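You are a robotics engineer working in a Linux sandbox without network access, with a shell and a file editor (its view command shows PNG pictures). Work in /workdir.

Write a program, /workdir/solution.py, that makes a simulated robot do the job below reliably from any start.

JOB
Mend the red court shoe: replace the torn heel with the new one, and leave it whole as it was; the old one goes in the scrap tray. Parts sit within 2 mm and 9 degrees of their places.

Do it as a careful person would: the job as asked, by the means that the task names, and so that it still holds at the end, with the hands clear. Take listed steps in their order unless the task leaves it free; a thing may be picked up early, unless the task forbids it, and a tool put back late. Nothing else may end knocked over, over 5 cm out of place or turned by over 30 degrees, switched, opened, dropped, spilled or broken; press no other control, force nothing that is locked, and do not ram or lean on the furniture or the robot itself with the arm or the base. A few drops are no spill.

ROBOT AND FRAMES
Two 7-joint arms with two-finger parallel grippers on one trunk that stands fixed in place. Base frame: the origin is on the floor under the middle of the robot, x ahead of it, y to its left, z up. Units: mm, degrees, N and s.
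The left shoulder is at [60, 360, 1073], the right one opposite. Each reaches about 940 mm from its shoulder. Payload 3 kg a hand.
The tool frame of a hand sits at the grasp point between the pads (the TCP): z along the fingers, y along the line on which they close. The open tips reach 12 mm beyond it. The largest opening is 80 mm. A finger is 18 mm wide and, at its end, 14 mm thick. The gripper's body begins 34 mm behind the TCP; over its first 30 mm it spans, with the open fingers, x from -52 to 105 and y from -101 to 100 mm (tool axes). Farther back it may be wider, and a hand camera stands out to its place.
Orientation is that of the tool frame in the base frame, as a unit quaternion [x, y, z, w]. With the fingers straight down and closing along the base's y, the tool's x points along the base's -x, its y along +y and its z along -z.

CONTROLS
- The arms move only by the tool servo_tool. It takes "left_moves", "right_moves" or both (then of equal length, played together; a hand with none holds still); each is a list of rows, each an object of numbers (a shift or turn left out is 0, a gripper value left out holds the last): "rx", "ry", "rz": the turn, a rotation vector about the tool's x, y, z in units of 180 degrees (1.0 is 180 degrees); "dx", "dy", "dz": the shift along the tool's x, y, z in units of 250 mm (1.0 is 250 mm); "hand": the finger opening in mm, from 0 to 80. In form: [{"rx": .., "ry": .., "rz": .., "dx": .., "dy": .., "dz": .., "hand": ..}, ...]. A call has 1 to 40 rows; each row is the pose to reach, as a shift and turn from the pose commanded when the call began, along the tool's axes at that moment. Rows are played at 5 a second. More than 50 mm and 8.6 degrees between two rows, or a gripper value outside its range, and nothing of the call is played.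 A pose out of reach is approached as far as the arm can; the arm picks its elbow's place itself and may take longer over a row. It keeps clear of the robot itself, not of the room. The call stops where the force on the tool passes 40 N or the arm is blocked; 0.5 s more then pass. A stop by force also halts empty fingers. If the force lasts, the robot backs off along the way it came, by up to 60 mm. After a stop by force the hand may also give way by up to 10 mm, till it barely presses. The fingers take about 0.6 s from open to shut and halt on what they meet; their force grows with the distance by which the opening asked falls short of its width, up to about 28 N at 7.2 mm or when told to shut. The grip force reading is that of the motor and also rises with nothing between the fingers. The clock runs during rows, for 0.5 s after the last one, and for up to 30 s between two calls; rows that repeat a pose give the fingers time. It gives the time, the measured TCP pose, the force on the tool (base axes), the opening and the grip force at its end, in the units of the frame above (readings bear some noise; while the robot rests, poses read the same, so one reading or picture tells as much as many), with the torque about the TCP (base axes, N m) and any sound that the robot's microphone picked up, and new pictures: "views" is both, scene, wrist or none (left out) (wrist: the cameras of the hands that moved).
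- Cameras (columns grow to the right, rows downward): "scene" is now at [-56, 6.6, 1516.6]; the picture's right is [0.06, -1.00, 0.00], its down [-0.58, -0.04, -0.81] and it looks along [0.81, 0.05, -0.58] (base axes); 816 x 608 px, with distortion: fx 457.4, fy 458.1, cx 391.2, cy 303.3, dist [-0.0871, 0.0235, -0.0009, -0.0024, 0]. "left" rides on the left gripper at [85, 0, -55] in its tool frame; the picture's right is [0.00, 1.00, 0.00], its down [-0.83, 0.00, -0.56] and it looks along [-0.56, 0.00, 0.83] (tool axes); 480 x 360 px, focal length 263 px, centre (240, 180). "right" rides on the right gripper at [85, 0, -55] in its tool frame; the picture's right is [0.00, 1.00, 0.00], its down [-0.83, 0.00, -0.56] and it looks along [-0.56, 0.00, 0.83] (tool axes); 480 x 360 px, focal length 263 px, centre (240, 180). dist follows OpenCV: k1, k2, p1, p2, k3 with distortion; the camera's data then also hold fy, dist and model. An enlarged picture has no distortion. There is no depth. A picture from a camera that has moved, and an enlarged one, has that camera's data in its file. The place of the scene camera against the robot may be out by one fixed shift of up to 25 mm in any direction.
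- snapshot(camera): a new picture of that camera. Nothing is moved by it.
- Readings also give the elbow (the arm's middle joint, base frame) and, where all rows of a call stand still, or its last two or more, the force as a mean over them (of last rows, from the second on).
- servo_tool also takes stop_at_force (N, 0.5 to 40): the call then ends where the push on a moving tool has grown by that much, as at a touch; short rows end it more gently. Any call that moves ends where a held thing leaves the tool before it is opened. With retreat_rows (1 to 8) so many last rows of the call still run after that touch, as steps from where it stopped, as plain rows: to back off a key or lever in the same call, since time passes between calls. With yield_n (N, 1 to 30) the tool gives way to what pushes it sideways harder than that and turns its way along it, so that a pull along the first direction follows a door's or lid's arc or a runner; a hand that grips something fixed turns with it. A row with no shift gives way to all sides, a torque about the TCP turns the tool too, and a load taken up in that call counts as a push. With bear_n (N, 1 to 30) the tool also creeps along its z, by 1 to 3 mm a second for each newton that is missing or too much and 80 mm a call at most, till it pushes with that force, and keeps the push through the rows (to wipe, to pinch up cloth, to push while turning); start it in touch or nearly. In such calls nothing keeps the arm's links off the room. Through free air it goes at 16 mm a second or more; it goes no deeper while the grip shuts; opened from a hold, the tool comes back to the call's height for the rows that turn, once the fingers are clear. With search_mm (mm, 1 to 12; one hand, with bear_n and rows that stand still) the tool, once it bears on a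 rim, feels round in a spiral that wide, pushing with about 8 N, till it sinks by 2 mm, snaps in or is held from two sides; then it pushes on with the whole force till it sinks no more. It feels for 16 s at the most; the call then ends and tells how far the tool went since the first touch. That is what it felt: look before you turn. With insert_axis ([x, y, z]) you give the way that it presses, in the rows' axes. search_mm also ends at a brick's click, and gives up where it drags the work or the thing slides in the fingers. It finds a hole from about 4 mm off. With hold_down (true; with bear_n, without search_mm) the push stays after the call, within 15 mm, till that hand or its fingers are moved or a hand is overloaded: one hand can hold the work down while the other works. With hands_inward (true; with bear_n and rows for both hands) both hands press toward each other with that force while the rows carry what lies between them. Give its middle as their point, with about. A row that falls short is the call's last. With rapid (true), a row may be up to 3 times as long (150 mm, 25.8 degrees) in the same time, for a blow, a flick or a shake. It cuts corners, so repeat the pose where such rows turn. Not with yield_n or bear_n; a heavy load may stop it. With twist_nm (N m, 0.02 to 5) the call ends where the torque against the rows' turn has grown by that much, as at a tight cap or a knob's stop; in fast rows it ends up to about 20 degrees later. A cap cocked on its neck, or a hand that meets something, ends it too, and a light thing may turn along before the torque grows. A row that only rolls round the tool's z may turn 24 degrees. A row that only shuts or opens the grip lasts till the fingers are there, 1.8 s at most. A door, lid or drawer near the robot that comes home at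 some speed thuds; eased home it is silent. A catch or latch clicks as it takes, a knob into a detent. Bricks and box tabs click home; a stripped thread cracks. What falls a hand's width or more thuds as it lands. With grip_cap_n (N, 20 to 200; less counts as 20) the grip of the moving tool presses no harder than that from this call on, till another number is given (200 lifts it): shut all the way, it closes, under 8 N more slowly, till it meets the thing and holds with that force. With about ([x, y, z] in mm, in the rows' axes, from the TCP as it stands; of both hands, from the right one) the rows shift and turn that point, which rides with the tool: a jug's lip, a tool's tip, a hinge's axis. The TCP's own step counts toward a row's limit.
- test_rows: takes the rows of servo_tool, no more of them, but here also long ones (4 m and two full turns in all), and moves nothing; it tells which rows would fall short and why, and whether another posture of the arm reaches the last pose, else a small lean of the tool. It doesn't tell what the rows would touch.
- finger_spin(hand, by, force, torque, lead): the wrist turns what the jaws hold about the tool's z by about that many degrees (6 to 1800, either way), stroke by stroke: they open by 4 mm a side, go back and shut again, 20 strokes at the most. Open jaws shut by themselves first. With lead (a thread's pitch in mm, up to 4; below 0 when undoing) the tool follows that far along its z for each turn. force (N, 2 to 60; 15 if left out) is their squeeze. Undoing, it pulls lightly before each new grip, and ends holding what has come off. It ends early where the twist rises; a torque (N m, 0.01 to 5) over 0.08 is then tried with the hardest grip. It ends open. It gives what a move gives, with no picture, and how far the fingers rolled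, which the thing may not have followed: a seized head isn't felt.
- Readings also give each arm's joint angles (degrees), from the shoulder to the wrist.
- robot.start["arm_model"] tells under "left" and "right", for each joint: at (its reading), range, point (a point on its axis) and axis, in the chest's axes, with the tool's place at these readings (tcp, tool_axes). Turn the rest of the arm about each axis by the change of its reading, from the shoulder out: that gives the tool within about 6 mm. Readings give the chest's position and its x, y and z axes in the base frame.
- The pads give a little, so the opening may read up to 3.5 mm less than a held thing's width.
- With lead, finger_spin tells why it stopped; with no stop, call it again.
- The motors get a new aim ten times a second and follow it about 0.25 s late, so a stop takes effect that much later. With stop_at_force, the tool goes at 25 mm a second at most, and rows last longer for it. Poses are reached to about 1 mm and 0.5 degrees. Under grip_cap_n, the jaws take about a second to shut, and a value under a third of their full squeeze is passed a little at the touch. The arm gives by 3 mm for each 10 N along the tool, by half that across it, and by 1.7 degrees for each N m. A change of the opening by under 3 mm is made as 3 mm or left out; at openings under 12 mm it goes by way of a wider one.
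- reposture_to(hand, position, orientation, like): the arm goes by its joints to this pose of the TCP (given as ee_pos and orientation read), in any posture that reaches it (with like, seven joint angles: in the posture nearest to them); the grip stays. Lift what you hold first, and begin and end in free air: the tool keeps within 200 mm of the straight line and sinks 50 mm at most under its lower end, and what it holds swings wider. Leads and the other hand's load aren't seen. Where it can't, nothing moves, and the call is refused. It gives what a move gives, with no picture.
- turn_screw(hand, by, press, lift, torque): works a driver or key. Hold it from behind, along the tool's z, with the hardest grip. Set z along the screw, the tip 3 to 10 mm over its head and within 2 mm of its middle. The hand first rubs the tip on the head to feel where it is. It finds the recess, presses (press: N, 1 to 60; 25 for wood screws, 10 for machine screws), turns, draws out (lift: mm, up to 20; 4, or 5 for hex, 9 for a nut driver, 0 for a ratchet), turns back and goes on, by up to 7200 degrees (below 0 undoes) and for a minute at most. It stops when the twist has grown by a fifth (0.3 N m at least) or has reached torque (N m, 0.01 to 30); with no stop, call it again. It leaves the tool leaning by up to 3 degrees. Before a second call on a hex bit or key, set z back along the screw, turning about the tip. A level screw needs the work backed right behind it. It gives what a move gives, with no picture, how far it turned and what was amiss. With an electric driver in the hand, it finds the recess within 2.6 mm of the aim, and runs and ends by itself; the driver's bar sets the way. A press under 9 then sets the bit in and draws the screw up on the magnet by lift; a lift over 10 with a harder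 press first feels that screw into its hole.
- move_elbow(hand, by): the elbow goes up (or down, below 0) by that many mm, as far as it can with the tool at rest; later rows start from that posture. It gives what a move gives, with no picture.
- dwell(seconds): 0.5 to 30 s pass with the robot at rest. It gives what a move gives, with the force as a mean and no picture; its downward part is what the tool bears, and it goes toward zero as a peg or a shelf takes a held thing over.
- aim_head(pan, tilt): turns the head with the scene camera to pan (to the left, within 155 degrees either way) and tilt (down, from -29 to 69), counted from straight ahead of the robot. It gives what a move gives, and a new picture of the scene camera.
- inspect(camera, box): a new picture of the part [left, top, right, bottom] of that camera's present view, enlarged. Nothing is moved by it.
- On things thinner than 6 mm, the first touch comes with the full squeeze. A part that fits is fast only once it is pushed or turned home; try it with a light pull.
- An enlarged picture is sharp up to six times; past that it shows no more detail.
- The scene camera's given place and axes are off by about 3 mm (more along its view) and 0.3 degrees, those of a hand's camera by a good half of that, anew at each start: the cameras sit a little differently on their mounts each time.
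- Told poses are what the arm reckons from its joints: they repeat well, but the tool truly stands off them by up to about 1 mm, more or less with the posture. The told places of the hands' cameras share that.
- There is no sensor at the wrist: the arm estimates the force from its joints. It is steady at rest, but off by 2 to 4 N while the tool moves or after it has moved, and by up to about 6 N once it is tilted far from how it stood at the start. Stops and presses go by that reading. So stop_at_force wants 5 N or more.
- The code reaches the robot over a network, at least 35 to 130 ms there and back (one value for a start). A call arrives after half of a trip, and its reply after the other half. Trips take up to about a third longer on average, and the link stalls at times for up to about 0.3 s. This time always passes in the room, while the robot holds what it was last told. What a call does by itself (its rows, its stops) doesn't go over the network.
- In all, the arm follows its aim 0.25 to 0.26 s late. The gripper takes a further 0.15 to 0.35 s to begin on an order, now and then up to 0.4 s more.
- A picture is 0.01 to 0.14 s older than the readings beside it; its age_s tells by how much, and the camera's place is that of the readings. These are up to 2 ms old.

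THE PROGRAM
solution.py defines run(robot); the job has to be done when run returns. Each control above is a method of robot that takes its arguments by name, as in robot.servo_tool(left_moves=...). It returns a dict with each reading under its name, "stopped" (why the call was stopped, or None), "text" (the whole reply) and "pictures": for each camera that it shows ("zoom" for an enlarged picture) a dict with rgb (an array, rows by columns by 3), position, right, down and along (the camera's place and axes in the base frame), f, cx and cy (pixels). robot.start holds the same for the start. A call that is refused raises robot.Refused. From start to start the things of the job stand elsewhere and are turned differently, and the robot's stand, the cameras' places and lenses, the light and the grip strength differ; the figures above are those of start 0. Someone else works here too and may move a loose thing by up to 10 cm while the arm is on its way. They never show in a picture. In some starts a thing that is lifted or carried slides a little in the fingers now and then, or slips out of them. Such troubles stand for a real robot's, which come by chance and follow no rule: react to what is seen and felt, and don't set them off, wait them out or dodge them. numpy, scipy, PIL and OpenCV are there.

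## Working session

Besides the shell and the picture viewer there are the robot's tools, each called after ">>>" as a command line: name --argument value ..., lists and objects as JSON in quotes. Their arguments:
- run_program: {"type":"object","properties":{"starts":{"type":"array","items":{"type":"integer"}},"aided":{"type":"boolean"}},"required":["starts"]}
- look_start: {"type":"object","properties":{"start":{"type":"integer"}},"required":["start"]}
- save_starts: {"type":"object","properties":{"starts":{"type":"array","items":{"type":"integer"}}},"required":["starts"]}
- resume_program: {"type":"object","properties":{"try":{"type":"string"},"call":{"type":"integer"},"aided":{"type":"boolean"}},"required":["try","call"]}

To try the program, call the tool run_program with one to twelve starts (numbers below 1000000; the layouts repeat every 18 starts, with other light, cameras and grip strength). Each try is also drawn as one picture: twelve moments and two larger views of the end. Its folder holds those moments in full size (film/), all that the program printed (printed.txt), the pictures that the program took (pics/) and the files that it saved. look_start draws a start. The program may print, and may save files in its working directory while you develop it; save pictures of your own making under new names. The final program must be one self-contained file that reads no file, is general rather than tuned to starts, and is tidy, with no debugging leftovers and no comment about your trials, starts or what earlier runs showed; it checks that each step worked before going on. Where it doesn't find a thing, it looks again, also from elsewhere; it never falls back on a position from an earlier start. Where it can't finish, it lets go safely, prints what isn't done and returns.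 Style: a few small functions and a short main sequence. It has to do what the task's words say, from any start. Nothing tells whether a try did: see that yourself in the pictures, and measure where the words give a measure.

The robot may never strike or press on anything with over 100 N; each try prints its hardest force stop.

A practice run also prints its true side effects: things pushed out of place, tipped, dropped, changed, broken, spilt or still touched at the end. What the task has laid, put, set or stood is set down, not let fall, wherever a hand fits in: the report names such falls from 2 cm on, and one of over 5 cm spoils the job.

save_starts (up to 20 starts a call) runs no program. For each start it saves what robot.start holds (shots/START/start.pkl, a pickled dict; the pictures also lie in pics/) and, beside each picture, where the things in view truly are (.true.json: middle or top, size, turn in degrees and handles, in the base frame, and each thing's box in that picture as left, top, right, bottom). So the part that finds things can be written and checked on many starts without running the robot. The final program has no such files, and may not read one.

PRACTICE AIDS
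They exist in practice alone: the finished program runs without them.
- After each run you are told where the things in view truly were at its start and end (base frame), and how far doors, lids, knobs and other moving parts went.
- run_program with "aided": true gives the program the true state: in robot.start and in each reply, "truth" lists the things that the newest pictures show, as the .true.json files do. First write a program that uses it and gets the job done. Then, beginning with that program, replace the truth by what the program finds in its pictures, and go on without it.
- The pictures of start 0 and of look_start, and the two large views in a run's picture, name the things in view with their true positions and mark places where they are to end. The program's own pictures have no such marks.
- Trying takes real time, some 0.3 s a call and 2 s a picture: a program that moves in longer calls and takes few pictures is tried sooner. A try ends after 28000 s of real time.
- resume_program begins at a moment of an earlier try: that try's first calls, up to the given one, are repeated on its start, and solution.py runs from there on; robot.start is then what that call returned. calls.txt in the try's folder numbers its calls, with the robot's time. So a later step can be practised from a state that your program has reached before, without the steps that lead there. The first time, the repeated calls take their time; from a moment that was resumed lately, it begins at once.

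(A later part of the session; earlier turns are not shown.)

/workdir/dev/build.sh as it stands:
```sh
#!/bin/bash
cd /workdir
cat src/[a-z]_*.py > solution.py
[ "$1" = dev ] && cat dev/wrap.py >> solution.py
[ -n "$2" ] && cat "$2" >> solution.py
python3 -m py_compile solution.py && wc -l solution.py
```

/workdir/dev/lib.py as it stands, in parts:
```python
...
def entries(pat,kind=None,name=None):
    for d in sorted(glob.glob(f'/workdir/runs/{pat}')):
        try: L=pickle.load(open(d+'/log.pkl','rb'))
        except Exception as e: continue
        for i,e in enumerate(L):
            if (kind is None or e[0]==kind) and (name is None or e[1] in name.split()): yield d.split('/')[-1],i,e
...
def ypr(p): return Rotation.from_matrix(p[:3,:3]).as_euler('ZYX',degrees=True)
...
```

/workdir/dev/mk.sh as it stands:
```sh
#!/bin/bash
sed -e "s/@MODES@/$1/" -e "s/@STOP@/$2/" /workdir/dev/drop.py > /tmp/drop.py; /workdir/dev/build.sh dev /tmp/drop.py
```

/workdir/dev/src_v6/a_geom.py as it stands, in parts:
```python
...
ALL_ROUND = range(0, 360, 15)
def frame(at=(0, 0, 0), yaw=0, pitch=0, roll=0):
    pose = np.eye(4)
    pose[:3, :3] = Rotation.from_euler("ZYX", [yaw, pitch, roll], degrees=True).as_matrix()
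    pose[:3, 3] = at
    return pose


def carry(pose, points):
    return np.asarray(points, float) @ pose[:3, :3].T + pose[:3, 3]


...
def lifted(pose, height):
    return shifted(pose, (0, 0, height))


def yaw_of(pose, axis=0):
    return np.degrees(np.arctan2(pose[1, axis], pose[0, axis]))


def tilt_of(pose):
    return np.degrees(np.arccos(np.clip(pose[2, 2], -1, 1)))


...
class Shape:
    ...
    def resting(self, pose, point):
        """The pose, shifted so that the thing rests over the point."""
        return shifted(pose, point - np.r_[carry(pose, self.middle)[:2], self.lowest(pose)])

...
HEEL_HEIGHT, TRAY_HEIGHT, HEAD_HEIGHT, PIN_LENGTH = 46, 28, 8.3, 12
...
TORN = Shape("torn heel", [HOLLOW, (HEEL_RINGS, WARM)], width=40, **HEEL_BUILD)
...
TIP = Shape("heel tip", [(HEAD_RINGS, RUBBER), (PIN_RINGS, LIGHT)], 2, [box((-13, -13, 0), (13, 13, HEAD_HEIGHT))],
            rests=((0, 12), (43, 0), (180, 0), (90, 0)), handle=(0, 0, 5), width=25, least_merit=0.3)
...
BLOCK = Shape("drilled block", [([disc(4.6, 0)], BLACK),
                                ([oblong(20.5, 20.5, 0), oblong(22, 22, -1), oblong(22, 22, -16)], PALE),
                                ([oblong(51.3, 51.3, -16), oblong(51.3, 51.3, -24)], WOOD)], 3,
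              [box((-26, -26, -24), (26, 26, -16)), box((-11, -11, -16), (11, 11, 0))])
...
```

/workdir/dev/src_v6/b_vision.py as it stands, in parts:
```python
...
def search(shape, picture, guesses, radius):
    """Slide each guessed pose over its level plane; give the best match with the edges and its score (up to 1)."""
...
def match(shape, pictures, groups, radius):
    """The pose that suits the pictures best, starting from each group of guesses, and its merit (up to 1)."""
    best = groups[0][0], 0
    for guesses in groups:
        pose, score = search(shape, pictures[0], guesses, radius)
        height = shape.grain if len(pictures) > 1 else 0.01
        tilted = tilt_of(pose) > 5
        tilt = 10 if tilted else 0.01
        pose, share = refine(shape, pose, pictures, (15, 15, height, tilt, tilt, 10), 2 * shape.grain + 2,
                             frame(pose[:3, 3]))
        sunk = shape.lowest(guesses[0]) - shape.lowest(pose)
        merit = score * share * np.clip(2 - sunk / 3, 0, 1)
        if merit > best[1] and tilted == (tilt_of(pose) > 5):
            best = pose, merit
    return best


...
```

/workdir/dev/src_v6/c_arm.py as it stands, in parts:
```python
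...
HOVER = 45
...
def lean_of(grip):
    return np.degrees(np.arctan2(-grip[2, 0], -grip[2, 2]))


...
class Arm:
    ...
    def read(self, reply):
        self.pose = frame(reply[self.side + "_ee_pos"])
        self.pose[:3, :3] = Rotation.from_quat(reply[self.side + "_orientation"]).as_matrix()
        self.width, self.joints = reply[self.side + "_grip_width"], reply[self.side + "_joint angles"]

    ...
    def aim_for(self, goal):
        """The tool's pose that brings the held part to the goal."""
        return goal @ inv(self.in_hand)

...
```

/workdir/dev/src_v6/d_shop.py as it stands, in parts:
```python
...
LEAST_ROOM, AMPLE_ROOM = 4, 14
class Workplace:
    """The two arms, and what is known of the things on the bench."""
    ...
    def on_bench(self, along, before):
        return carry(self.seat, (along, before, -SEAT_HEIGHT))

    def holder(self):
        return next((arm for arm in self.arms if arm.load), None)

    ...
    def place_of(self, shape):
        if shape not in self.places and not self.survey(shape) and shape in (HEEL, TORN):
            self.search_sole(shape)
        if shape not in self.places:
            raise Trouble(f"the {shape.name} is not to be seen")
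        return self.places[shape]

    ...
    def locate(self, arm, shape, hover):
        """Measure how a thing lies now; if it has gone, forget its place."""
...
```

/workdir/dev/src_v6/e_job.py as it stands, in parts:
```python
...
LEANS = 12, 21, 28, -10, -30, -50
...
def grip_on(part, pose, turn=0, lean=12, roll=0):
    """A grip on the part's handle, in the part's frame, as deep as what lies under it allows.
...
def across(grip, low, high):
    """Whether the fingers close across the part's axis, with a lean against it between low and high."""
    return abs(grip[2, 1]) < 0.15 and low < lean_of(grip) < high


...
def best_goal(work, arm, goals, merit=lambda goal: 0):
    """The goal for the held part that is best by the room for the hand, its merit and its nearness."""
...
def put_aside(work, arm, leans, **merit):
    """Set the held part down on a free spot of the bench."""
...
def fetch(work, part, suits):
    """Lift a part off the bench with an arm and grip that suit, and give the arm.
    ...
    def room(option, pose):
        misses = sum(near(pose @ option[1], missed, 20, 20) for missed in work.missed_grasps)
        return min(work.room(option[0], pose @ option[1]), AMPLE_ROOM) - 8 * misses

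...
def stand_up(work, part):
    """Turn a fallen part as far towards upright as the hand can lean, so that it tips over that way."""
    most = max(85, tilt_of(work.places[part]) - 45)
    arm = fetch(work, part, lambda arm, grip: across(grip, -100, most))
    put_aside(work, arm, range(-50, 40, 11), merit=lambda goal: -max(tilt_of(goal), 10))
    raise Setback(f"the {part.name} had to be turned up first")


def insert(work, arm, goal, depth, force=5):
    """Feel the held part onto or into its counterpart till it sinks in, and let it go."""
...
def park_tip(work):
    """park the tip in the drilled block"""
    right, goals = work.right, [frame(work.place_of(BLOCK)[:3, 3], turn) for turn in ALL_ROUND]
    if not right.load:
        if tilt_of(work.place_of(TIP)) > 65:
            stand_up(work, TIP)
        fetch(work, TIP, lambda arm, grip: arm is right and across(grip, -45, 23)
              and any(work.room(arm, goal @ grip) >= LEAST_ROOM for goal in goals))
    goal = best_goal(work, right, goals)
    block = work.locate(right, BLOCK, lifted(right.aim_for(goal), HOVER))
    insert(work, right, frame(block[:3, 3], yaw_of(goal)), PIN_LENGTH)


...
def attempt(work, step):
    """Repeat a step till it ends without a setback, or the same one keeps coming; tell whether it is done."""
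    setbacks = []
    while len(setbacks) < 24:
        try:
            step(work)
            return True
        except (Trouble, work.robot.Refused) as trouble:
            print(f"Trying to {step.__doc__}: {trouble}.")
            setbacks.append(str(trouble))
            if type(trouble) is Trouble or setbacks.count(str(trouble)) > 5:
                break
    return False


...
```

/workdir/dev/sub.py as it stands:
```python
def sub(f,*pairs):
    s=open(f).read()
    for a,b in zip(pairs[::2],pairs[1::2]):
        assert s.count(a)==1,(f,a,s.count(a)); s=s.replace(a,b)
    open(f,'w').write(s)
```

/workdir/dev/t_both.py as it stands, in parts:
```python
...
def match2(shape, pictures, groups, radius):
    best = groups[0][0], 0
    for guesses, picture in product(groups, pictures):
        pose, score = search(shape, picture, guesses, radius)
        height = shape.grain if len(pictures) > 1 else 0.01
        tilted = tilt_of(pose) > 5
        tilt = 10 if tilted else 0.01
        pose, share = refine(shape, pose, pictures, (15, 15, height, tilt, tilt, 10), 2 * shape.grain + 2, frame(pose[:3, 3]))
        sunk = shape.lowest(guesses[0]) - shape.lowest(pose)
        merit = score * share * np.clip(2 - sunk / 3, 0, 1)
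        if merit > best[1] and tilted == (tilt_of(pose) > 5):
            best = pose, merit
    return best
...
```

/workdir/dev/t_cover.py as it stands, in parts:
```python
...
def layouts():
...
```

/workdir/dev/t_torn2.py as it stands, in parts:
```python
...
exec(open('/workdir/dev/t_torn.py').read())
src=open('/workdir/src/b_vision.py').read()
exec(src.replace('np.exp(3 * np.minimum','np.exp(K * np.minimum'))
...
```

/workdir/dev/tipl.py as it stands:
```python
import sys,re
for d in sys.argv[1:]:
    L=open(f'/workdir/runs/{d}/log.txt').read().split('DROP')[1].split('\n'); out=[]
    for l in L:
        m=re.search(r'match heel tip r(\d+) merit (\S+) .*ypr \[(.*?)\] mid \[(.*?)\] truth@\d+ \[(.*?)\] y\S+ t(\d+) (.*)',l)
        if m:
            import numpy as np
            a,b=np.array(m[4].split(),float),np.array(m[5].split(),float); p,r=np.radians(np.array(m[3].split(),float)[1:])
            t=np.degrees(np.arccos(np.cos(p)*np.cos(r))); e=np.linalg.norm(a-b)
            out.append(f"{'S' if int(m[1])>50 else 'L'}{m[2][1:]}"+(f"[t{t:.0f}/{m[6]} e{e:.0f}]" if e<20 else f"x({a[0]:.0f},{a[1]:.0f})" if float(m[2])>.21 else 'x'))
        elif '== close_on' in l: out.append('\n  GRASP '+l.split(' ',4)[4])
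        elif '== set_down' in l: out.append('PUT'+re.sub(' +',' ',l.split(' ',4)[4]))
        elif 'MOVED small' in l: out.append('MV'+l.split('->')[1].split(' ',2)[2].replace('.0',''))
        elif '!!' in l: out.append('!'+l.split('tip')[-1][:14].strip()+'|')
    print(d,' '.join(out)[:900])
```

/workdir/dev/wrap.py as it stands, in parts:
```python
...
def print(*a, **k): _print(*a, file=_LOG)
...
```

```bash
cd /workdir; python3 - <<'EOF'
exec(open('dev/sub.py').read())
sub('src/b_vision.py','''    for guesses in groups:
        pose, score = search(shape, pictures[0], guesses, radius)''','''    for guesses, picture in product(groups, pictures):
        pose, score = search(shape, picture, guesses, radius)''')
sub('src/e_job.py','''    right, goals = work.right, [frame(work.place_of(BLOCK)[:3, 3], turn) for turn in ALL_ROUND]
    if not right.load:
        if tilt_of(work.place_of(TIP)) > 65:
            stand_up(work, TIP)
        fetch(work, TIP, lambda arm, grip: arm is right and across(grip, -45, 23)
              and any(work.room(arm, goal @ grip) >= LEAST_ROOM for goal in goals))
    goal = best_goal(work, right, goals)
    block = work.locate(right, BLOCK, lifted(right.aim_for(goal), HOVER))
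    insert(work, right, frame(block[:3, 3], yaw_of(goal)), PIN_LENGTH)
''','''    goals = [frame(work.place_of(BLOCK)[:3, 3], turn) for turn in ALL_ROUND]
    if not work.holder() and tilt_of(work.place_of(TIP)) > 65:
        stand_up(work, TIP)
    arm = work.holder() or fetch(work, TIP, lambda arm, grip: across(grip, -45, 23)
                                 and any(work.room(arm, goal @ grip) > 1 for goal in goals))
    goal = best_goal(work, arm, goals)
    block = work.locate(arm, BLOCK, lifted(arm.aim_for(goal), HOVER))
    insert(work, arm, frame(block[:3, 3], yaw_of(goal)), PIN_LENGTH)
''',
'''    while len(setbacks) < 24:''','''    while len(setbacks) < 40:''',
'''setbacks.count(str(trouble)) > 5''','''setbacks.count(str(trouble)) > 7''')
EOF
python3 dev/tipl.py 073_start{1,2,3,5,6,9,10,13}
```

```text
073_start1 !slipped out o| L.16x !is not found| S.29x(660,-102) S.28x(663,-100) S.31[t64/45 e5] S.32[t62/45 e7] S.31x(648,-215) S.31[t95/45 e7] S.44[t30/45 e2] S.42[t50/45 e2] L.40[t47/45 e1] !lies otherwis| L.79[t46/45 e2] !|
073_start2 !slipped out o| L.17x !is not found| S.23[t111/90 e7] S.23x(624,-233) S.30[t92/90 e8] S.12x S.33x(596,-257) S.25[t91/90 e12] S.18x S.20x L.10x !is not found| S.28[t91/90 e8] S.30[t88/90 e11] S.30[t92/90 e8] S.13x S.22x(612,-235) S.29[t93/90 e12] S.18x S.20x L.55[t90/90 e1] !lies otherwis| L.09x !is not found| S.49[t89/90 e4] L.36[t88/90 e1] 
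  GRASP right turn 54 lean 116 world 46 28 room -10 !| L.09x !is not found| S.49[t89/90 e4] L.17[t38/90 e3] !is not found| S.23x(594,-138) S.20x S.19[t33/90 e2] S.15x S.35x(729,-230) S.23x(600,-145) S.18x S.19x L.12x !is not found|
073_start3 !slipped out o| L.17x !is not found| S.44[t94/180 e10] S.45[t95/180 e9] L.27[t165/180 e1] !is not found| S.32[t92/180 e10] S.30[t97/180 e8] S.33[t102/180 e17] S.15x S.30x(596,-213) S.29[t52/180 e4] S.27[t85/180 e10] S.18x L.40[t90/180 e1] !lies otherwis| L.32[t173/180 e1] !lies otherwis| L.29[t168/180 e1] !is not found| S.45[t92/180 e10] L.44[t169/180 e1] !lies otherwis| L.51[t178/180 e2] !lies otherwis| L.52[t178/180 e1] 
  GRASP right turn -165 lean -150 world 9 28 room -12 !down|
073_start5 !slipped out o| L.14x !is not found| S.67[t97/180 e16] L.68[t179/180 e2] !lies otherwis| L.74[t178/180 e1] 
  GRASP right turn 120 lean -158 world 16 21 room 8 PUT[585.7 -46.8 859.7] ypr [ 135. -1.6 -179.4] !is hard to ge| L.12[t177/180 e1] !is not found| S.75[t94/180 e16] L.71[t178/180 e0] !lies otherwis| L.65[t179/180 e1] 
  GRASP right turn 165 lean -168 world -31 12 room 14 PUT[585.4 103.5 859.6] ypr [-165.1 -0.5 178.7] !is hard to ge| L.16[t175/180 e1] !is not found| S.70[t177/180 e5] L.08[t43/180 e4] !is not found| S.33x(711,-344) S.32x(577,-247) S.34[t119/180 e14] S.35[t94/180 e8] S.38x(597,-362) S.23x(780,-286) S.25[t0/180 e18] S.30[t54/180 e3] L.16x !is not found| S.34[t16/180 e17] S.31x(703,-344) S.35[t19/180 e19] S.36[t93/180 e8] S.37x(700,-333) S.23x(690,-236) S.29[t39/180 e5] S.31[t55/180 e3] L.10x !is not found|
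073_start6 !slipped out o| L.18x !is not found| S.24[t172/149 e10] S.26[t55/149 e12] S.23[t171/149 e11] S.11x S.31x(643,-263) S.25[t11/149 e13] S.24[t40/149 e11] S.16x L.13x !is not found| S.22[t173/149 e11] S.21[t172/149 e11] S.23[t172/149 e11] S.09x S.22x(644,-316) S.23[t101/149 e14] S.22x(685,16) S.18x L.41[t93/149 e5] !lies otherwis| L.21[t153/149 e5] !is not found| S.27x(637,-157) S.34[t42/149 e15] S.28[t54/149 e13] S.07x S.36x(781,-213) S.33x(786,-217) S.28[t36/149 e11] S.20x L.08x !is not found| S.28x(637,-157) S.30[t52/149 e12] S.26[t54/149 e13] S.08x S.34x(643,-262) S.30[t95/149 e3] S.30[t99/149 e18] S.18x L.14x !is not found| S.29x(637,-156) S.32[t53/149 e12] S.23[t170/149 e10] S.08x S.19x S.29[t95/149 e3] S.29[t97/149 e15] S.19x L.20[t122/149 e3] !is not found|
073_start9 !slipped out o| L.14x !is not found| S.31x(567,-92) S.28x(570,-92) S.17x S.15x S.32x(597,-214) S.26x(577,-86) S.17x S.18x L.11x !is not found| S.27x(670,-77) S.27x(569,-92) S.18x S.16x S.18x S.22x(574,-85) S.18x S.19x L.10x !is not found| S.24x(678,-78) S.22x(672,-77) S.14x S.15x S.19x S.21x S.19x S.18x L.10x !is not found| S.23x(602,-77) S.21x S.21x S.07x S.17x S.21x S.17x S.19x L.11x !is not found| S.20x S.14x S.15x S.15x S.19x S.21x S.17x S.21x !is not to be|
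073_start10 !slipped out o| L.17x !is not found| S.37x(662,-144) S.32x(657,-146) S.27[t45/45 e2] S.15x S.49[t43/45 e5] L.40[t46/45 e1] !|
073_start13 !slipped out o| L.14x !is not found| S.20x S.19x S.13x S.19x S.32x(596,-264) S.14x S.18x S.18x L.11x !is not found| S.21x S.20x S.14x S.17x S.21x S.15x S.18x S.18x L.13x !is not found| S.23x(771,-239) S.17x S.17x S.15x S.19x S.15x S.18x S.17x L.10x !is not found| S.23x(784,216) S.15x S.15x S.17x S.19x S.15x S.18x S.18x L.13x !is not found| S.17x S.16x S.12x S.11x S.18x S.14x S.14x S.12x !is not to be|
```

```bash
cd /workdir; python3 - <<'EOF'
exec(open('dev/sub.py').read())
sub('src/e_job.py','''    most = max(85, tilt_of(work.places[part]) - 45)
    arm = fetch(work, part, lambda arm, grip: across(grip, -100, most))
    put_aside(work, arm, range(-50, 40, 11), merit''','''    tilt = tilt_of(work.places[part])
    arm = fetch(work, part, lambda arm, grip: across(grip, min(-100, 18 - tilt), max(85, tilt - 45)))
    put_aside(work, arm, np.linspace(-55, 38, 10), merit''')
EOF
dev/mk.sh A park_tip
```

```text
1123 solution.py
```

>>> run_program --starts '[1,2,3,5,6,10]' --aided true

```text
start 1: the program ran to its end; ended at 1083 s after 258 calls; force stops 0; side effects: none; picture: runs/074_start1/film.png
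truly, at the start (base frame, mm): new heel middle [719.0, 233.0, 873.0], turned -90.0 degrees; small heel tip middle [761.0, -27.0, 1006.0], turned 90.0 degrees; torn heel middle [761.0, -26.0, 984.0], turned 90.0 degrees; scrap tray top [731.0, -136.0, 854.0], turned -87.0 degrees; scrap tray middle [731.0, -136.0, 864.0], turned -87.0 degrees; red court shoe middle [762.0, 65.0, 945.0], turned 90.0 degrees
truly, at the end (base frame, mm): new heel middle [719.0, 233.0, 873.0], turned -90.0 degrees; small heel tip middle [636.0, -17.0, 857.0], turned 1.0 degrees; torn heel middle [761.0, -26.0, 984.0], turned 90.0 degrees; scrap tray top [731.0, -136.0, 854.0], turned -87.0 degrees; drilled block middle [656.0, 92.0, 862.0], turned -94.0 degrees; red court shoe middle [762.0, 65.0, 945.0], turned 90.0 degrees; scrap tray middle [731.0, -136.0, 864.0], turned -87.0 degrees; top stock chest drawer middle [755.0, 150.0, 723.0], slid to 0.0 (shut 0.0, open 343.0); leaflet middle [940.0, 107.0, 983.0], turned -90.0 degrees; second stock chest drawer middle [755.0, 150.0, 547.0], slid to 0.0 (shut 0.0, open 343.0)
truly, parts that move: top stock chest drawer slides from 0 (shut) to 343 (open) mm: 0 at the start, 0 to 0 on the way, 0 at the end; second stock chest drawer slides from 0 (shut) to 343 (open) mm: 0 at the start, 0 to 0 on the way, 0 at the end

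start 2: the program ran to its end; ended at 624 s after 122 calls; force stops 0; side effects: none; picture: runs/074_start2/film.png
truly, at the start (base frame, mm): new heel middle [614.0, 83.0, 873.0], turned 123.0 degrees; small heel tip middle [711.0, -76.0, 1006.0], turned 90.0 degrees; torn heel middle [711.0, -76.0, 984.0], turned 90.0 degrees; scrap tray top [665.0, -190.0, 854.0], turned -91.0 degrees; red court shoe middle [712.0, 15.0, 945.0], turned 90.0 degrees; scrap tray middle [665.0, -190.0, 864.0], turned -91.0 degrees; drilled block middle [620.0, -58.0, 862.0], turned -76.0 degrees; leaflet middle [880.0, 48.0, 983.0], turned -88.0 degrees
truly, at the end (base frame, mm): new heel middle [614.0, 83.0, 873.0], turned 123.0 degrees; small heel tip middle [704.0, -115.0, 860.0], turned 58.0 degrees; torn heel middle [711.0, -76.0, 984.0], turned 90.0 degrees; scrap tray top [665.0, -190.0, 854.0], turned -91.0 degrees; red court shoe middle [712.0, 15.0, 945.0], turned 90.0 degrees
truly, parts that move: top stock chest drawer slides from 0 (shut) to 343 (open) mm: 0 at the start, 0 to 0 on the way, 0 at the end

start 3: the program ran to its end; ended at 561 s after 177 calls; force stops 0; side effects: none; picture: runs/074_start3/film.png
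truly, at the start (base frame, mm): new heel middle [606.0, 148.0, 873.0], turned -50.0 degrees; small heel tip middle [711.0, -27.0, 1006.0], turned 90.0 degrees; torn heel middle [711.0, -26.0, 984.0], turned 90.0 degrees; scrap tray top [679.0, -135.0, 854.0], turned -89.0 degrees; scrap tray middle [679.0, -135.0, 864.0], turned -89.0 degrees; red court shoe middle [712.0, 65.0, 945.0], turned 90.0 degrees; drilled block middle [607.0, 59.0, 862.0], turned -66.0 degrees
truly, at the end (base frame, mm): new heel middle [606.0, 148.0, 873.0], turned -50.0 degrees; small heel tip middle [577.0, 235.0, 860.0], turned 160.0 degrees; torn heel middle [711.0, -26.0, 984.0], turned 90.0 degrees; scrap tray top [679.0, -135.0, 854.0], turned -89.0 degrees; drilled block middle [607.0, 59.0, 862.0], turned -66.0 degrees; red court shoe middle [712.0, 65.0, 945.0], turned 90.0 degrees; top stock chest drawer middle [705.0, 150.0, 723.0], slid to 0.0 (shut 0.0, open 343.0); leaflet middle [873.0, 107.0, 983.0], turned -90.0 degrees; second stock chest drawer middle [705.0, 150.0, 547.0], slid to 0.0 (shut 0.0, open 343.0); scrap tray middle [679.0, -135.0, 864.0], turned -89.0 degrees
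truly, parts that move: top stock chest drawer slides from 0 (shut) to 343 (open) mm: 0 at the start, 0 to 0 on the way, 0 at the end; second stock chest drawer slides from 0 (shut) to 343 (open) mm: 0 at the start, 0 to 0 on the way, 0 at the end

start 5: the program ran to its end; ended at 428 s after 153 calls; force stops 0; side effects: none; picture: runs/074_start5/film.png
truly, at the start (base frame, mm): new heel middle [729.0, 179.0, 873.0], turned -50.0 degrees; small heel tip middle [711.0, -177.0, 1006.0], turned 90.0 degrees; torn heel middle [711.0, -176.0, 984.0], turned 90.0 degrees; scrap tray top [643.0, -291.0, 854.0], turned -95.0 degrees; red court shoe middle [712.0, -85.0, 945.0], turned 90.0 degrees; scrap tray middle [643.0, -291.0, 864.0], turned -95.0 degrees; drilled block middle [598.0, -150.0, 862.0], turned -73.0 degrees
truly, at the end (base frame, mm): new heel middle [729.0, 179.0, 873.0], turned -50.0 degrees; small heel tip middle [596.0, -149.0, 872.0], turned 7.0 degrees; torn heel middle [711.0, -176.0, 984.0], turned 90.0 degrees; scrap tray top [643.0, -291.0, 854.0], turned -95.0 degrees; drilled block middle [595.0, -149.0, 862.0], turned -73.0 degrees; red court shoe middle [712.0, -85.0, 945.0], turned 90.0 degrees; scrap tray middle [643.0, -291.0, 864.0], turned -95.0 degrees; top stock chest drawer middle [705.0, 0.0, 723.0], slid to 0.0 (shut 0.0, open 343.0); leaflet middle [891.0, -109.0, 983.0], turned -90.0 degrees; second stock chest drawer middle [705.0, 0.0, 547.0], slid to 0.0 (shut 0.0, open 343.0)
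truly, parts that move: top stock chest drawer slides from 0 (shut) to 343 (open) mm: 0 at the start, 0 to 0 on the way, 0 at the end; second stock chest drawer slides from 0 (shut) to 343 (open) mm: 0 at the start, 0 to 0 on the way, 0 at the end

start 6: the program ran to its end; ended at 573 s after 157 calls; force stops 0; side effects: none; picture: runs/074_start6/film.png
truly, at the start (base frame, mm): new heel middle [725.0, 230.0, 873.0], turned 80.0 degrees; small heel tip middle [761.0, -77.0, 1006.0], turned 90.0 degrees; torn heel middle [761.0, -76.0, 984.0], turned 90.0 degrees; scrap tray top [713.0, -185.0, 854.0], turned -81.0 degrees; scrap tray middle [713.0, -185.0, 864.0], turned -81.0 degrees
truly, at the end (base frame, mm): new heel middle [725.0, 230.0, 873.0], turned 80.0 degrees; small heel tip middle [619.0, 149.0, 857.0], turned -41.0 degrees; torn heel middle [761.0, -76.0, 984.0], turned 90.0 degrees; scrap tray top [713.0, -185.0, 854.0], turned -81.0 degrees; drilled block middle [665.0, 1.0, 862.0], turned -111.0 degrees; red court shoe middle [762.0, 14.0, 945.0], turned 90.0 degrees; top stock chest drawer middle [755.0, 100.0, 723.0], slid to 0.0 (shut 0.0, open 343.0); leaflet middle [934.0, -5.0, 983.0], turned -94.0 degrees; scrap tray middle [713.0, -185.0, 864.0], turned -81.0 degrees; second stock chest drawer middle [755.0, 100.0, 547.0], slid to 0.0 (shut 0.0, open 343.0)
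truly, parts that move: top stock chest drawer slides from 0 (shut) to 343 (open) mm: 0 at the start, 0 to 0 on the way, 0 at the end; second stock chest drawer slides from 0 (shut) to 343 (open) mm: 0 at the start, 0 to 0 on the way, 0 at the end

start 10: the program ran to its end; ended at 567 s after 153 calls; force stops 0; side effects: none; picture: runs/074_start10/film.png
truly, at the start (base frame, mm): new heel middle [693.0, 215.0, 873.0], turned 75.0 degrees; small heel tip middle [761.0, -77.0, 1006.0], turned 90.0 degrees; torn heel middle [761.0, -76.0, 984.0], turned 90.0 degrees; scrap tray top [724.0, -190.0, 854.0], turned -94.0 degrees; scrap tray middle [724.0, -190.0, 864.0], turned -94.0 degrees; red court shoe middle [762.0, 15.0, 945.0], turned 90.0 degrees; drilled block middle [654.0, -59.0, 862.0], turned -75.0 degrees
truly, at the end (base frame, mm): new heel middle [693.0, 215.0, 873.0], turned 75.0 degrees; small heel tip middle [710.0, 138.0, 860.0], turned -174.0 degrees; torn heel middle [761.0, -76.0, 984.0], turned 90.0 degrees; scrap tray top [724.0, -190.0, 854.0], turned -94.0 degrees; red court shoe middle [762.0, 14.0, 945.0], turned 90.0 degrees; leaflet middle [944.0, 92.0, 983.0], turned -92.0 degrees; drilled block middle [654.0, -59.0, 862.0], turned -75.0 degrees; top stock chest drawer middle [755.0, 100.0, 723.0], slid to 0.0 (shut 0.0, open 343.0); scrap tray middle [724.0, -190.0, 864.0], turned -94.0 degrees
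truly, parts that move: top stock chest drawer slides from 0 (shut) to 343 (open) mm: 0 at the start, 0 to 0 on the way, 0 at the end; second stock chest drawer slides from 0 (shut) to 343 (open) mm: 0 at the start, 0 to 0 on the way, 0 at the end
```

```bash
cd /workdir; sed -i 's/\[:900\]/[:1500]/' dev/tipl.py; python3 dev/tipl.py 074_start{1,2,3,5,6,10}
```

```text
074_start1 !slipped out o| L.16x !is not found| S.28x(659,-104) S.25x(661,-103) S.24[t94/90 e2] S.22[t92/90 e4] S.37x(646,-214) S.22x(664,-98) S.22[t90/90 e1] S.18x L.13x !is not found| S.28x(659,-104) S.27x(662,-101) S.24[t91/90 e2] S.23[t94/90 e11] S.26x(824,-88) S.24x(663,-97) S.23x(826,252) S.19x L.19x !is not found| S.25x(825,-95) S.17x S.24[t95/90 e2] S.23[t94/90 e11] S.20x S.26x(679,-84) S.24[t91/90 e1] S.22x(823,268) L.12x !is not found| S.25[t87/90 e9] S.18x S.24[t91/90 e2] S.23[t93/90 e11] S.28x(791,-95) S.20x S.25[t90/90 e1] S.21x L.13x !is not found| S.25[t87/90 e9] S.16x S.24[t92/90 e2] S.23[t94/90 e11] S.20x S.18x S.26[t90/90 e1] S.21x L.72[t89/90 e0] 
  GRASP left turn -125 lean 101 world -42 12 room 5 PUT[638.5 -17.9 864.2] ypr [-76.1 87.4 -76. ] !is hard to ge| L.72[t90/90 e3] 
  GRASP right turn 0 lean 80 world -3 -10 room 0 PUT[638.2 -17.9 862.3] ypr [-1.2 63.1 -0.8] !had to be tur| L.59[t42/43 e2] !lies otherwis| L.60[t42/43 e2] 
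  GRASP right turn 1 lean 54 world 0 12 room 25 PUT[637.7 -17.9 859.6] ypr [-0.9 41.8 -0.7] !is hard to ge| L.58[t42/43 e2] 
  GRASP right turn 1 lean 54 world 1 12 room 24 PUT[637.7 -17.9 859.6] ypr [-1.7 41.8 -0.8] !is hard to ge| L.60[t42/43 e2] 
  GRASP right turn 2 lean 54 world 1 12 room 25 PUT[637.7 -17.9 859.6] ypr [-2.3 41.9 -1.5] !is hard to ge| L.63[t42/43 e2] 
  GRASP right turn 1 lean 54 world 1 12 room 24 PUT[637.7 -17.9 859.6] ypr [-1.3 41.9 -0.7] !is hard to ge| L.60[t42/43 e1] 
  GRASP right turn 1 lean 54 world 0 12 room 24
074_start2 !slipped out o| L.28x(713,-99) !is not found| S.23x(620,-233) S.21x S.16x S.17x S.30x(594,-263) S.16x S.11x S.22x(762,188) L.16x !is not found| S.23x(620,-233) S.24x(721,-235) S.13x S.18x S.20x S.13x S.16x S.16x L.11x !is not found| S.21x S.21x S.13x S.17x S.19x S.10x S.14x S.19x L.20x !is not found| S.18x S.18x S.13x S.15x S.18x S.13x S.16x S.18x !is not to be|
074_start3 !slipped out o| L.17x !is not found| S.70[t90/90 e6] MV[581, 4, 860] y107 t180 L.25x(645,-13) !is not found| S.73[t177/180 e6] L.77[t178/180 e1] 
  GRASP right turn 90 lean -157 world 17 21 room 7 PUT[586.4 252.4 864.7] ypr [-105.6 -0.3 -112.8] MV[603, 250, 860] y-96 t180 !had to be tur| L.69[t178/180 e1] !lies otherwis| L.54[t179/180 e1] 
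  GRASP left turn 0 lean -158 world -97 21 room 11 PUT[586.4 252.2 864.9] ypr [164.3 66.6 179.9] MV[601, 248, 860] y165 t180 !had to be tur| L.63[t179/180 e1] !lies otherwis| L.51[t179/180 e1] 
  GRASP left turn -90 lean -158 world -105 21 room 10 PUT[586.2 252. 864.8] ypr [ 74.3 0.3 113.2] MV[601, 245, 860] y63 t180 !had to be tur| L.65[t178/180 e1] !lies otherwis| L.71[t179/180 e1] 
  GRASP left turn 90 lean -158 world -27 21 room 11 PUT[584. 251.1 864.6] ypr [ 149.5 -0.5 -112.8] MV[577, 235, 860] y161 t180 !had to be tur| L.54[t178/180 e1] !lies otherwis| L.56[t178/180 e1] 
  GRASP left turn -90 lean -157 world -108 21 room 10 PUT[586.2 252. 864.7] ypr [ 74.6 -0.1 112.9] MV[601, 244, 860] y64 t180 !had to be tur| L.64[t178/180 e1] !lies otherwis| L.69[t179/180 e1] 
  GRASP left turn 90 lean -158 world -26 21 room 8 PUT[584. 251.1 864.7] ypr [ 149.3 -0.4 -113.3] MV[578, 237, 860] y162 t180 !had to be tur| L.48[t178/180 e1] !lies otherwis| L.58[t179/180 e1] 
  GRASP left turn -90 lean -158 world -108 21 room 10 PUT[586.2 252. 864.7] ypr [ 74.6 -0.3 113.3] MV[600, 245, 860] y63 t180 !had to be tur| L.64[t178/180 e1] !lies otherwis| L.71[t17
074_start5 !slipped out o| L.20x !is not found| S.53[t97/180 e7] L.47[t176/180 e0] !lies otherwis| L.59[t178/180 e1] 
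  GRASP right turn -16 lean -151 world 9 28 room -9 PUT[586.1 -48.9 868.2] ypr [ 90.6 68.5 140. ] !had to be tur| L.77[t92/90 e13] !lies otherwis| L.70[t91/90 e1] !lies otherwis| L.74[t89/90 e2] 
  GRASP right turn 126 lean 101 world -34 12 room 11 PUT[585.4 71.2 864.5] ypr [28.1 87.6 73.1] !is hard to ge| L.71[t90/90 e2] 
  GRASP right turn 0 lean 80 world -43 -10 room 9 PUT[585.2 71.4 862.6] ypr [-45.6 62.8 -0.5] !had to be tur| L.61[t42/43 e2] !lies otherwis| L.60[t42/43 e2] 
  GRASP right turn 2 lean 54 world -47 12 room 28 PUT[585. 102.5 860. ] ypr [-2.7 41.7 -1.9] !is hard to ge| L.82[t45/43 e2] !lies otherwis| L.80[t46/43 e3] 
  GRASP right turn -164 lean -34 world -160 12 room 8 MV[596, -149, 872] y7 t0
074_start6 !slipped out o| L.17x !is not found| S.25[t56/160 e14] S.30[t171/160 e9] S.27[t172/160 e8] S.10x S.37[t89/160 e6] S.36[t83/160 e6] S.39[t96/160 e1] S.17x L.41[t159/160 e1] !lies otherwis| L.68[t160/160 e1] 
  GRASP right turn 150 lean -133 world -5 28 room -8 !| L.56[t160/160 e1] 
  GRASP right turn 129 lean -134 world 12 28 room -7 !| L.74[t31/160 e8] !lies otherwis| L.70[t7/160 e8] !lies otherwis| L.68[t8/160 e7] 
  GRASP right turn 61 lean -58 world -152 -50 room -15 !| L.60[t164/161 e1] !lies otherwis| L.75[t32/161 e7] !lies otherwis| L.74[t32/161 e8] 
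  GRASP right turn 48 lean -41 world 167 -50 room -16 PUT[632.5 110.3 860.4] ypr [129.2 -3.4 -31.7] !is hard to ge| L.64[t178/180 e1] !lies otherwis| L.69[t179/180 e1] 
  GRASP right turn 180 lean -158 world -46 21 room 10 PUT[633.9 141.9 864.5] ypr [ 29.5 -66.7 179.5] MV[645, 148, 860] y30 t180 !had to be tur| L.70[t177/180 e1] !lies otherwis| L.70[t177/180 e1] 
  GRASP right turn 14 lean -156 world 12 21 room 9 PUT[633.8 139.8 867.3] ypr [-172.2 71. -126.7] MV[619, 149, 857] y-41 t43 !had to be tur| L.68[t42/43 e1] !lies otherwis|
074_start10 !slipped out o| L.16x !is not found| S.66[t103/180 e7] L.66[t178/180 e0] !lies otherwis| L.74[t177/180 e1] 
  GRASP right turn -164 lean -156 world -9 21 room -12 !| L.70[t178/180 e2] 
  GRASP right turn -135 lean -158 world -39 21 room -9 !| L.65[t176/180 e2] 
  GRASP right turn 15 lean 146 world 172 -30 room -13 !| L.68[t179/180 e1] 
  GRASP right turn 1 lean 130 world -174 -50 room -14 !| L.68[t177/180 e1] 
  GRASP left turn -89 lean -149 world -84 28 room -18 !| L.05x !is not found| S.67[t103/180 e7] L.65[t178/180 e1] !lies otherwis| L.04x !is not found| S.67[t103/180 e7] L.66[t178/180 e1] !lies otherwis| L.03x !is not found| S.67[t103/180 e7] L.67[t177/180 e1] !lies otherwis| L.02x !is not found| S.67[t103/180 e7] L.61[t178/180 e1] !lies otherwis| L.04x !is not found| S.67[t103/180 e7] L.63[t178/180 e2] !lies otherwis| L.02x !is not found| S.66[t103/180 e7] L.63[t178/180 e2] !lies otherwis| L.03x !is not found|
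```

```bash
cd /workdir; cat > dev/t_tiproom.py <<'EOF'
exec(open('dev/t_cover.py').read().split('if __name__')[0])
for n in 1,6:
    w=Workplace(R); w.places={globals()[k]:v for k,v in layouts()[n].items()}; w.handled=TIP; w.places[TORN]=w.seat
    was=[e for _,_,e in entries(f'074_start{n}','match','TIP')][-1][5]
    goals=[frame(w.places[BLOCK][:3,3],t) for t in ALL_ROUND]
    print(n,carry(inv(w.seat),was[:3,3]),ypr(was))
    spots=[w.on_bench(along, 125) for along in range(-20, 300, 30)]
    for a in w.arms:
        for way in product(ALL_ROUND,LEANS):
            g=grip_on(TIP,was,*way)
            if across(g,-45,45): print('  ',a.side,way,round(lean_of(g)),'here',round(w.room(a,was@g)),'block',round(max(w.room(a,x@g) for x in goals)),'best',max((round(w.room(a,TIP.resting(frame(yaw=t)@was,s)@g)),t) for t in ALL_ROUND for s in spots))
EOF
python3 dev/t_tiproom.py; grep -n "==\|!!" runs/074_start6/log.txt | tail -12 | cut -c1-170
```

```text
1 [   7.1  124.4 -147.2] [-2.2 42.1 -1.6]
   left (0, -10) 32 here 8 block 3 best (17, 195)
   left (0, -30) 12 here -22 block 3 best (30, 195)
   left (0, -50) -8 here -53 block -4 best (5, 240)
   left (180, 12) -30 here -36 block -1 best (30, 180)
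   left (180, 21) -21 here -35 block -10 best (12, 210)
   left (180, 28) -14 here -37 block -16 best (-2, 255)
   right (0, -10) 32 here 8 block 3 best (14, 195)
   right (0, -30) 12 here -22 block 3 best (30, 195)
   right (0, -50) -8 here -39 block -4 best (5, 240)
   right (180, 12) -30 here -36 block -1 best (30, 180)
   right (180, 21) -21 here -35 block -10 best (12, 210)
   right (180, 28) -14 here -37 block -16 best (-2, 255)
6 [ 225.1  139.5 -148. ] [-38.4  42.3   1.9]
   left (0, -10) 32 here 2 block 3 best (20, 225)
   left (0, -30) 12 here -20 block 3 best (30, 240)
   left (0, -50) -8 here -39 block -13 best (5, 285)
   left (180, 12) -30 here -11 block -9 best (30, 240)
   left (180, 21) -21 here -17 block -17 best (12, 270)
   left (180, 28) -14 here -20 block -22 best (-2, 300)
   right (0, -10) 32 here 2 block 3 best (20, 225)
   right (0, -30) 12 here -20 block 3 best (30, 240)
   right (0, -50) -8 here -39 block -13 best (5, 285)
   right (180, 12) -30 here -11 block -9 best (30, 240)
   right (180, 21) -21 here -17 block -17 best (12, 270)
   right (180, 28) -14 here -20 block -22 best (-2, 300)
126:   !! Setback the heel tip had to be turned up first
128:== park_tip #134 t502
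129:== stand_up #134 t502
131:   !! Setback the heel tip lies otherwise than it seemed
133:== park_tip #139 t516
134:== stand_up #139 t516
136:== close_on #143 t524 right turn 14 lean -156 world 12 21 room 9
141:== set_down #147 t540 [633.8 139.8 867.3] ypr [-172.2   71.  -126.7]
147:   !! Setback the heel tip had to be turned up first
149:== park_tip #152 t559
150:== stand_up #152 t559
152:   !! Setback the heel tip lies otherwise than it seemed
```

```bash
cd /workdir; python3 - <<'EOF'
exec(open('dev/sub.py').read())
sub('src/e_job.py','np.linspace(-55, 38, 10)','range(-50, 40, 11)')
EOF
rm -rf dev/src_v7; cp -r src dev/src_v7; dev/build.sh; awk 'length>120' solution.py; python3 -m pyflakes solution.py 2>&1 | head; grep -n "^$" -c solution.py; python3 - <<'EOF'
import re
s=open('/workdir/solution.py').read()
print([s[:m.start()].count('\n') for m in re.finditer(r'\n\n\n\n',s)])
EOF
```

```text
995 solution.py
python3.13: No module named pyflakes
197
[345, 507, 668]
```

```bash
cd /workdir; for f in src/[a-z]_*.py; do python3 - "$f" <<'EOF'
import sys
f=sys.argv[1]; s=open(f).read().strip('\n')+'\n'
open(f,'w').write(s if 'a_geom' in f else '\n\n'+s)
EOF
done; dev/build.sh; python3 - <<'EOF'
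import re,ast
s=open('/workdir/solution.py').read()
print([s[:m.start()].count('\n') for m in re.finditer(r'\n\n\n\n',s)])
t=ast.parse(s)
names=[n.name for n in ast.walk(t) if isinstance(n,(ast.FunctionDef,ast.ClassDef))]+[x.id for n in t.body if isinstance(n,ast.Assign) for tg in n.targets for x in ast.walk(tg) if isinstance(x,ast.Name)]
print('unused:',[n for n in names if len(re.findall(r'\b'+n+r'\b',s))<2])
print(sorted([(n.end_lineno-n.lineno+1,n.name) for n in ast.walk(t) if isinstance(n,ast.FunctionDef)])[-8:])
EOF
```

```text
991 solution.py
[]
unused: ['run']
[(17, 'pull_tip'), (17, 'scrap_torn_heel'), (18, 'find_stand'), (20, 'find_edges'), (25, 'outline'), (30, 'search'), (33, 'refine'), (35, 'fetch')]
```

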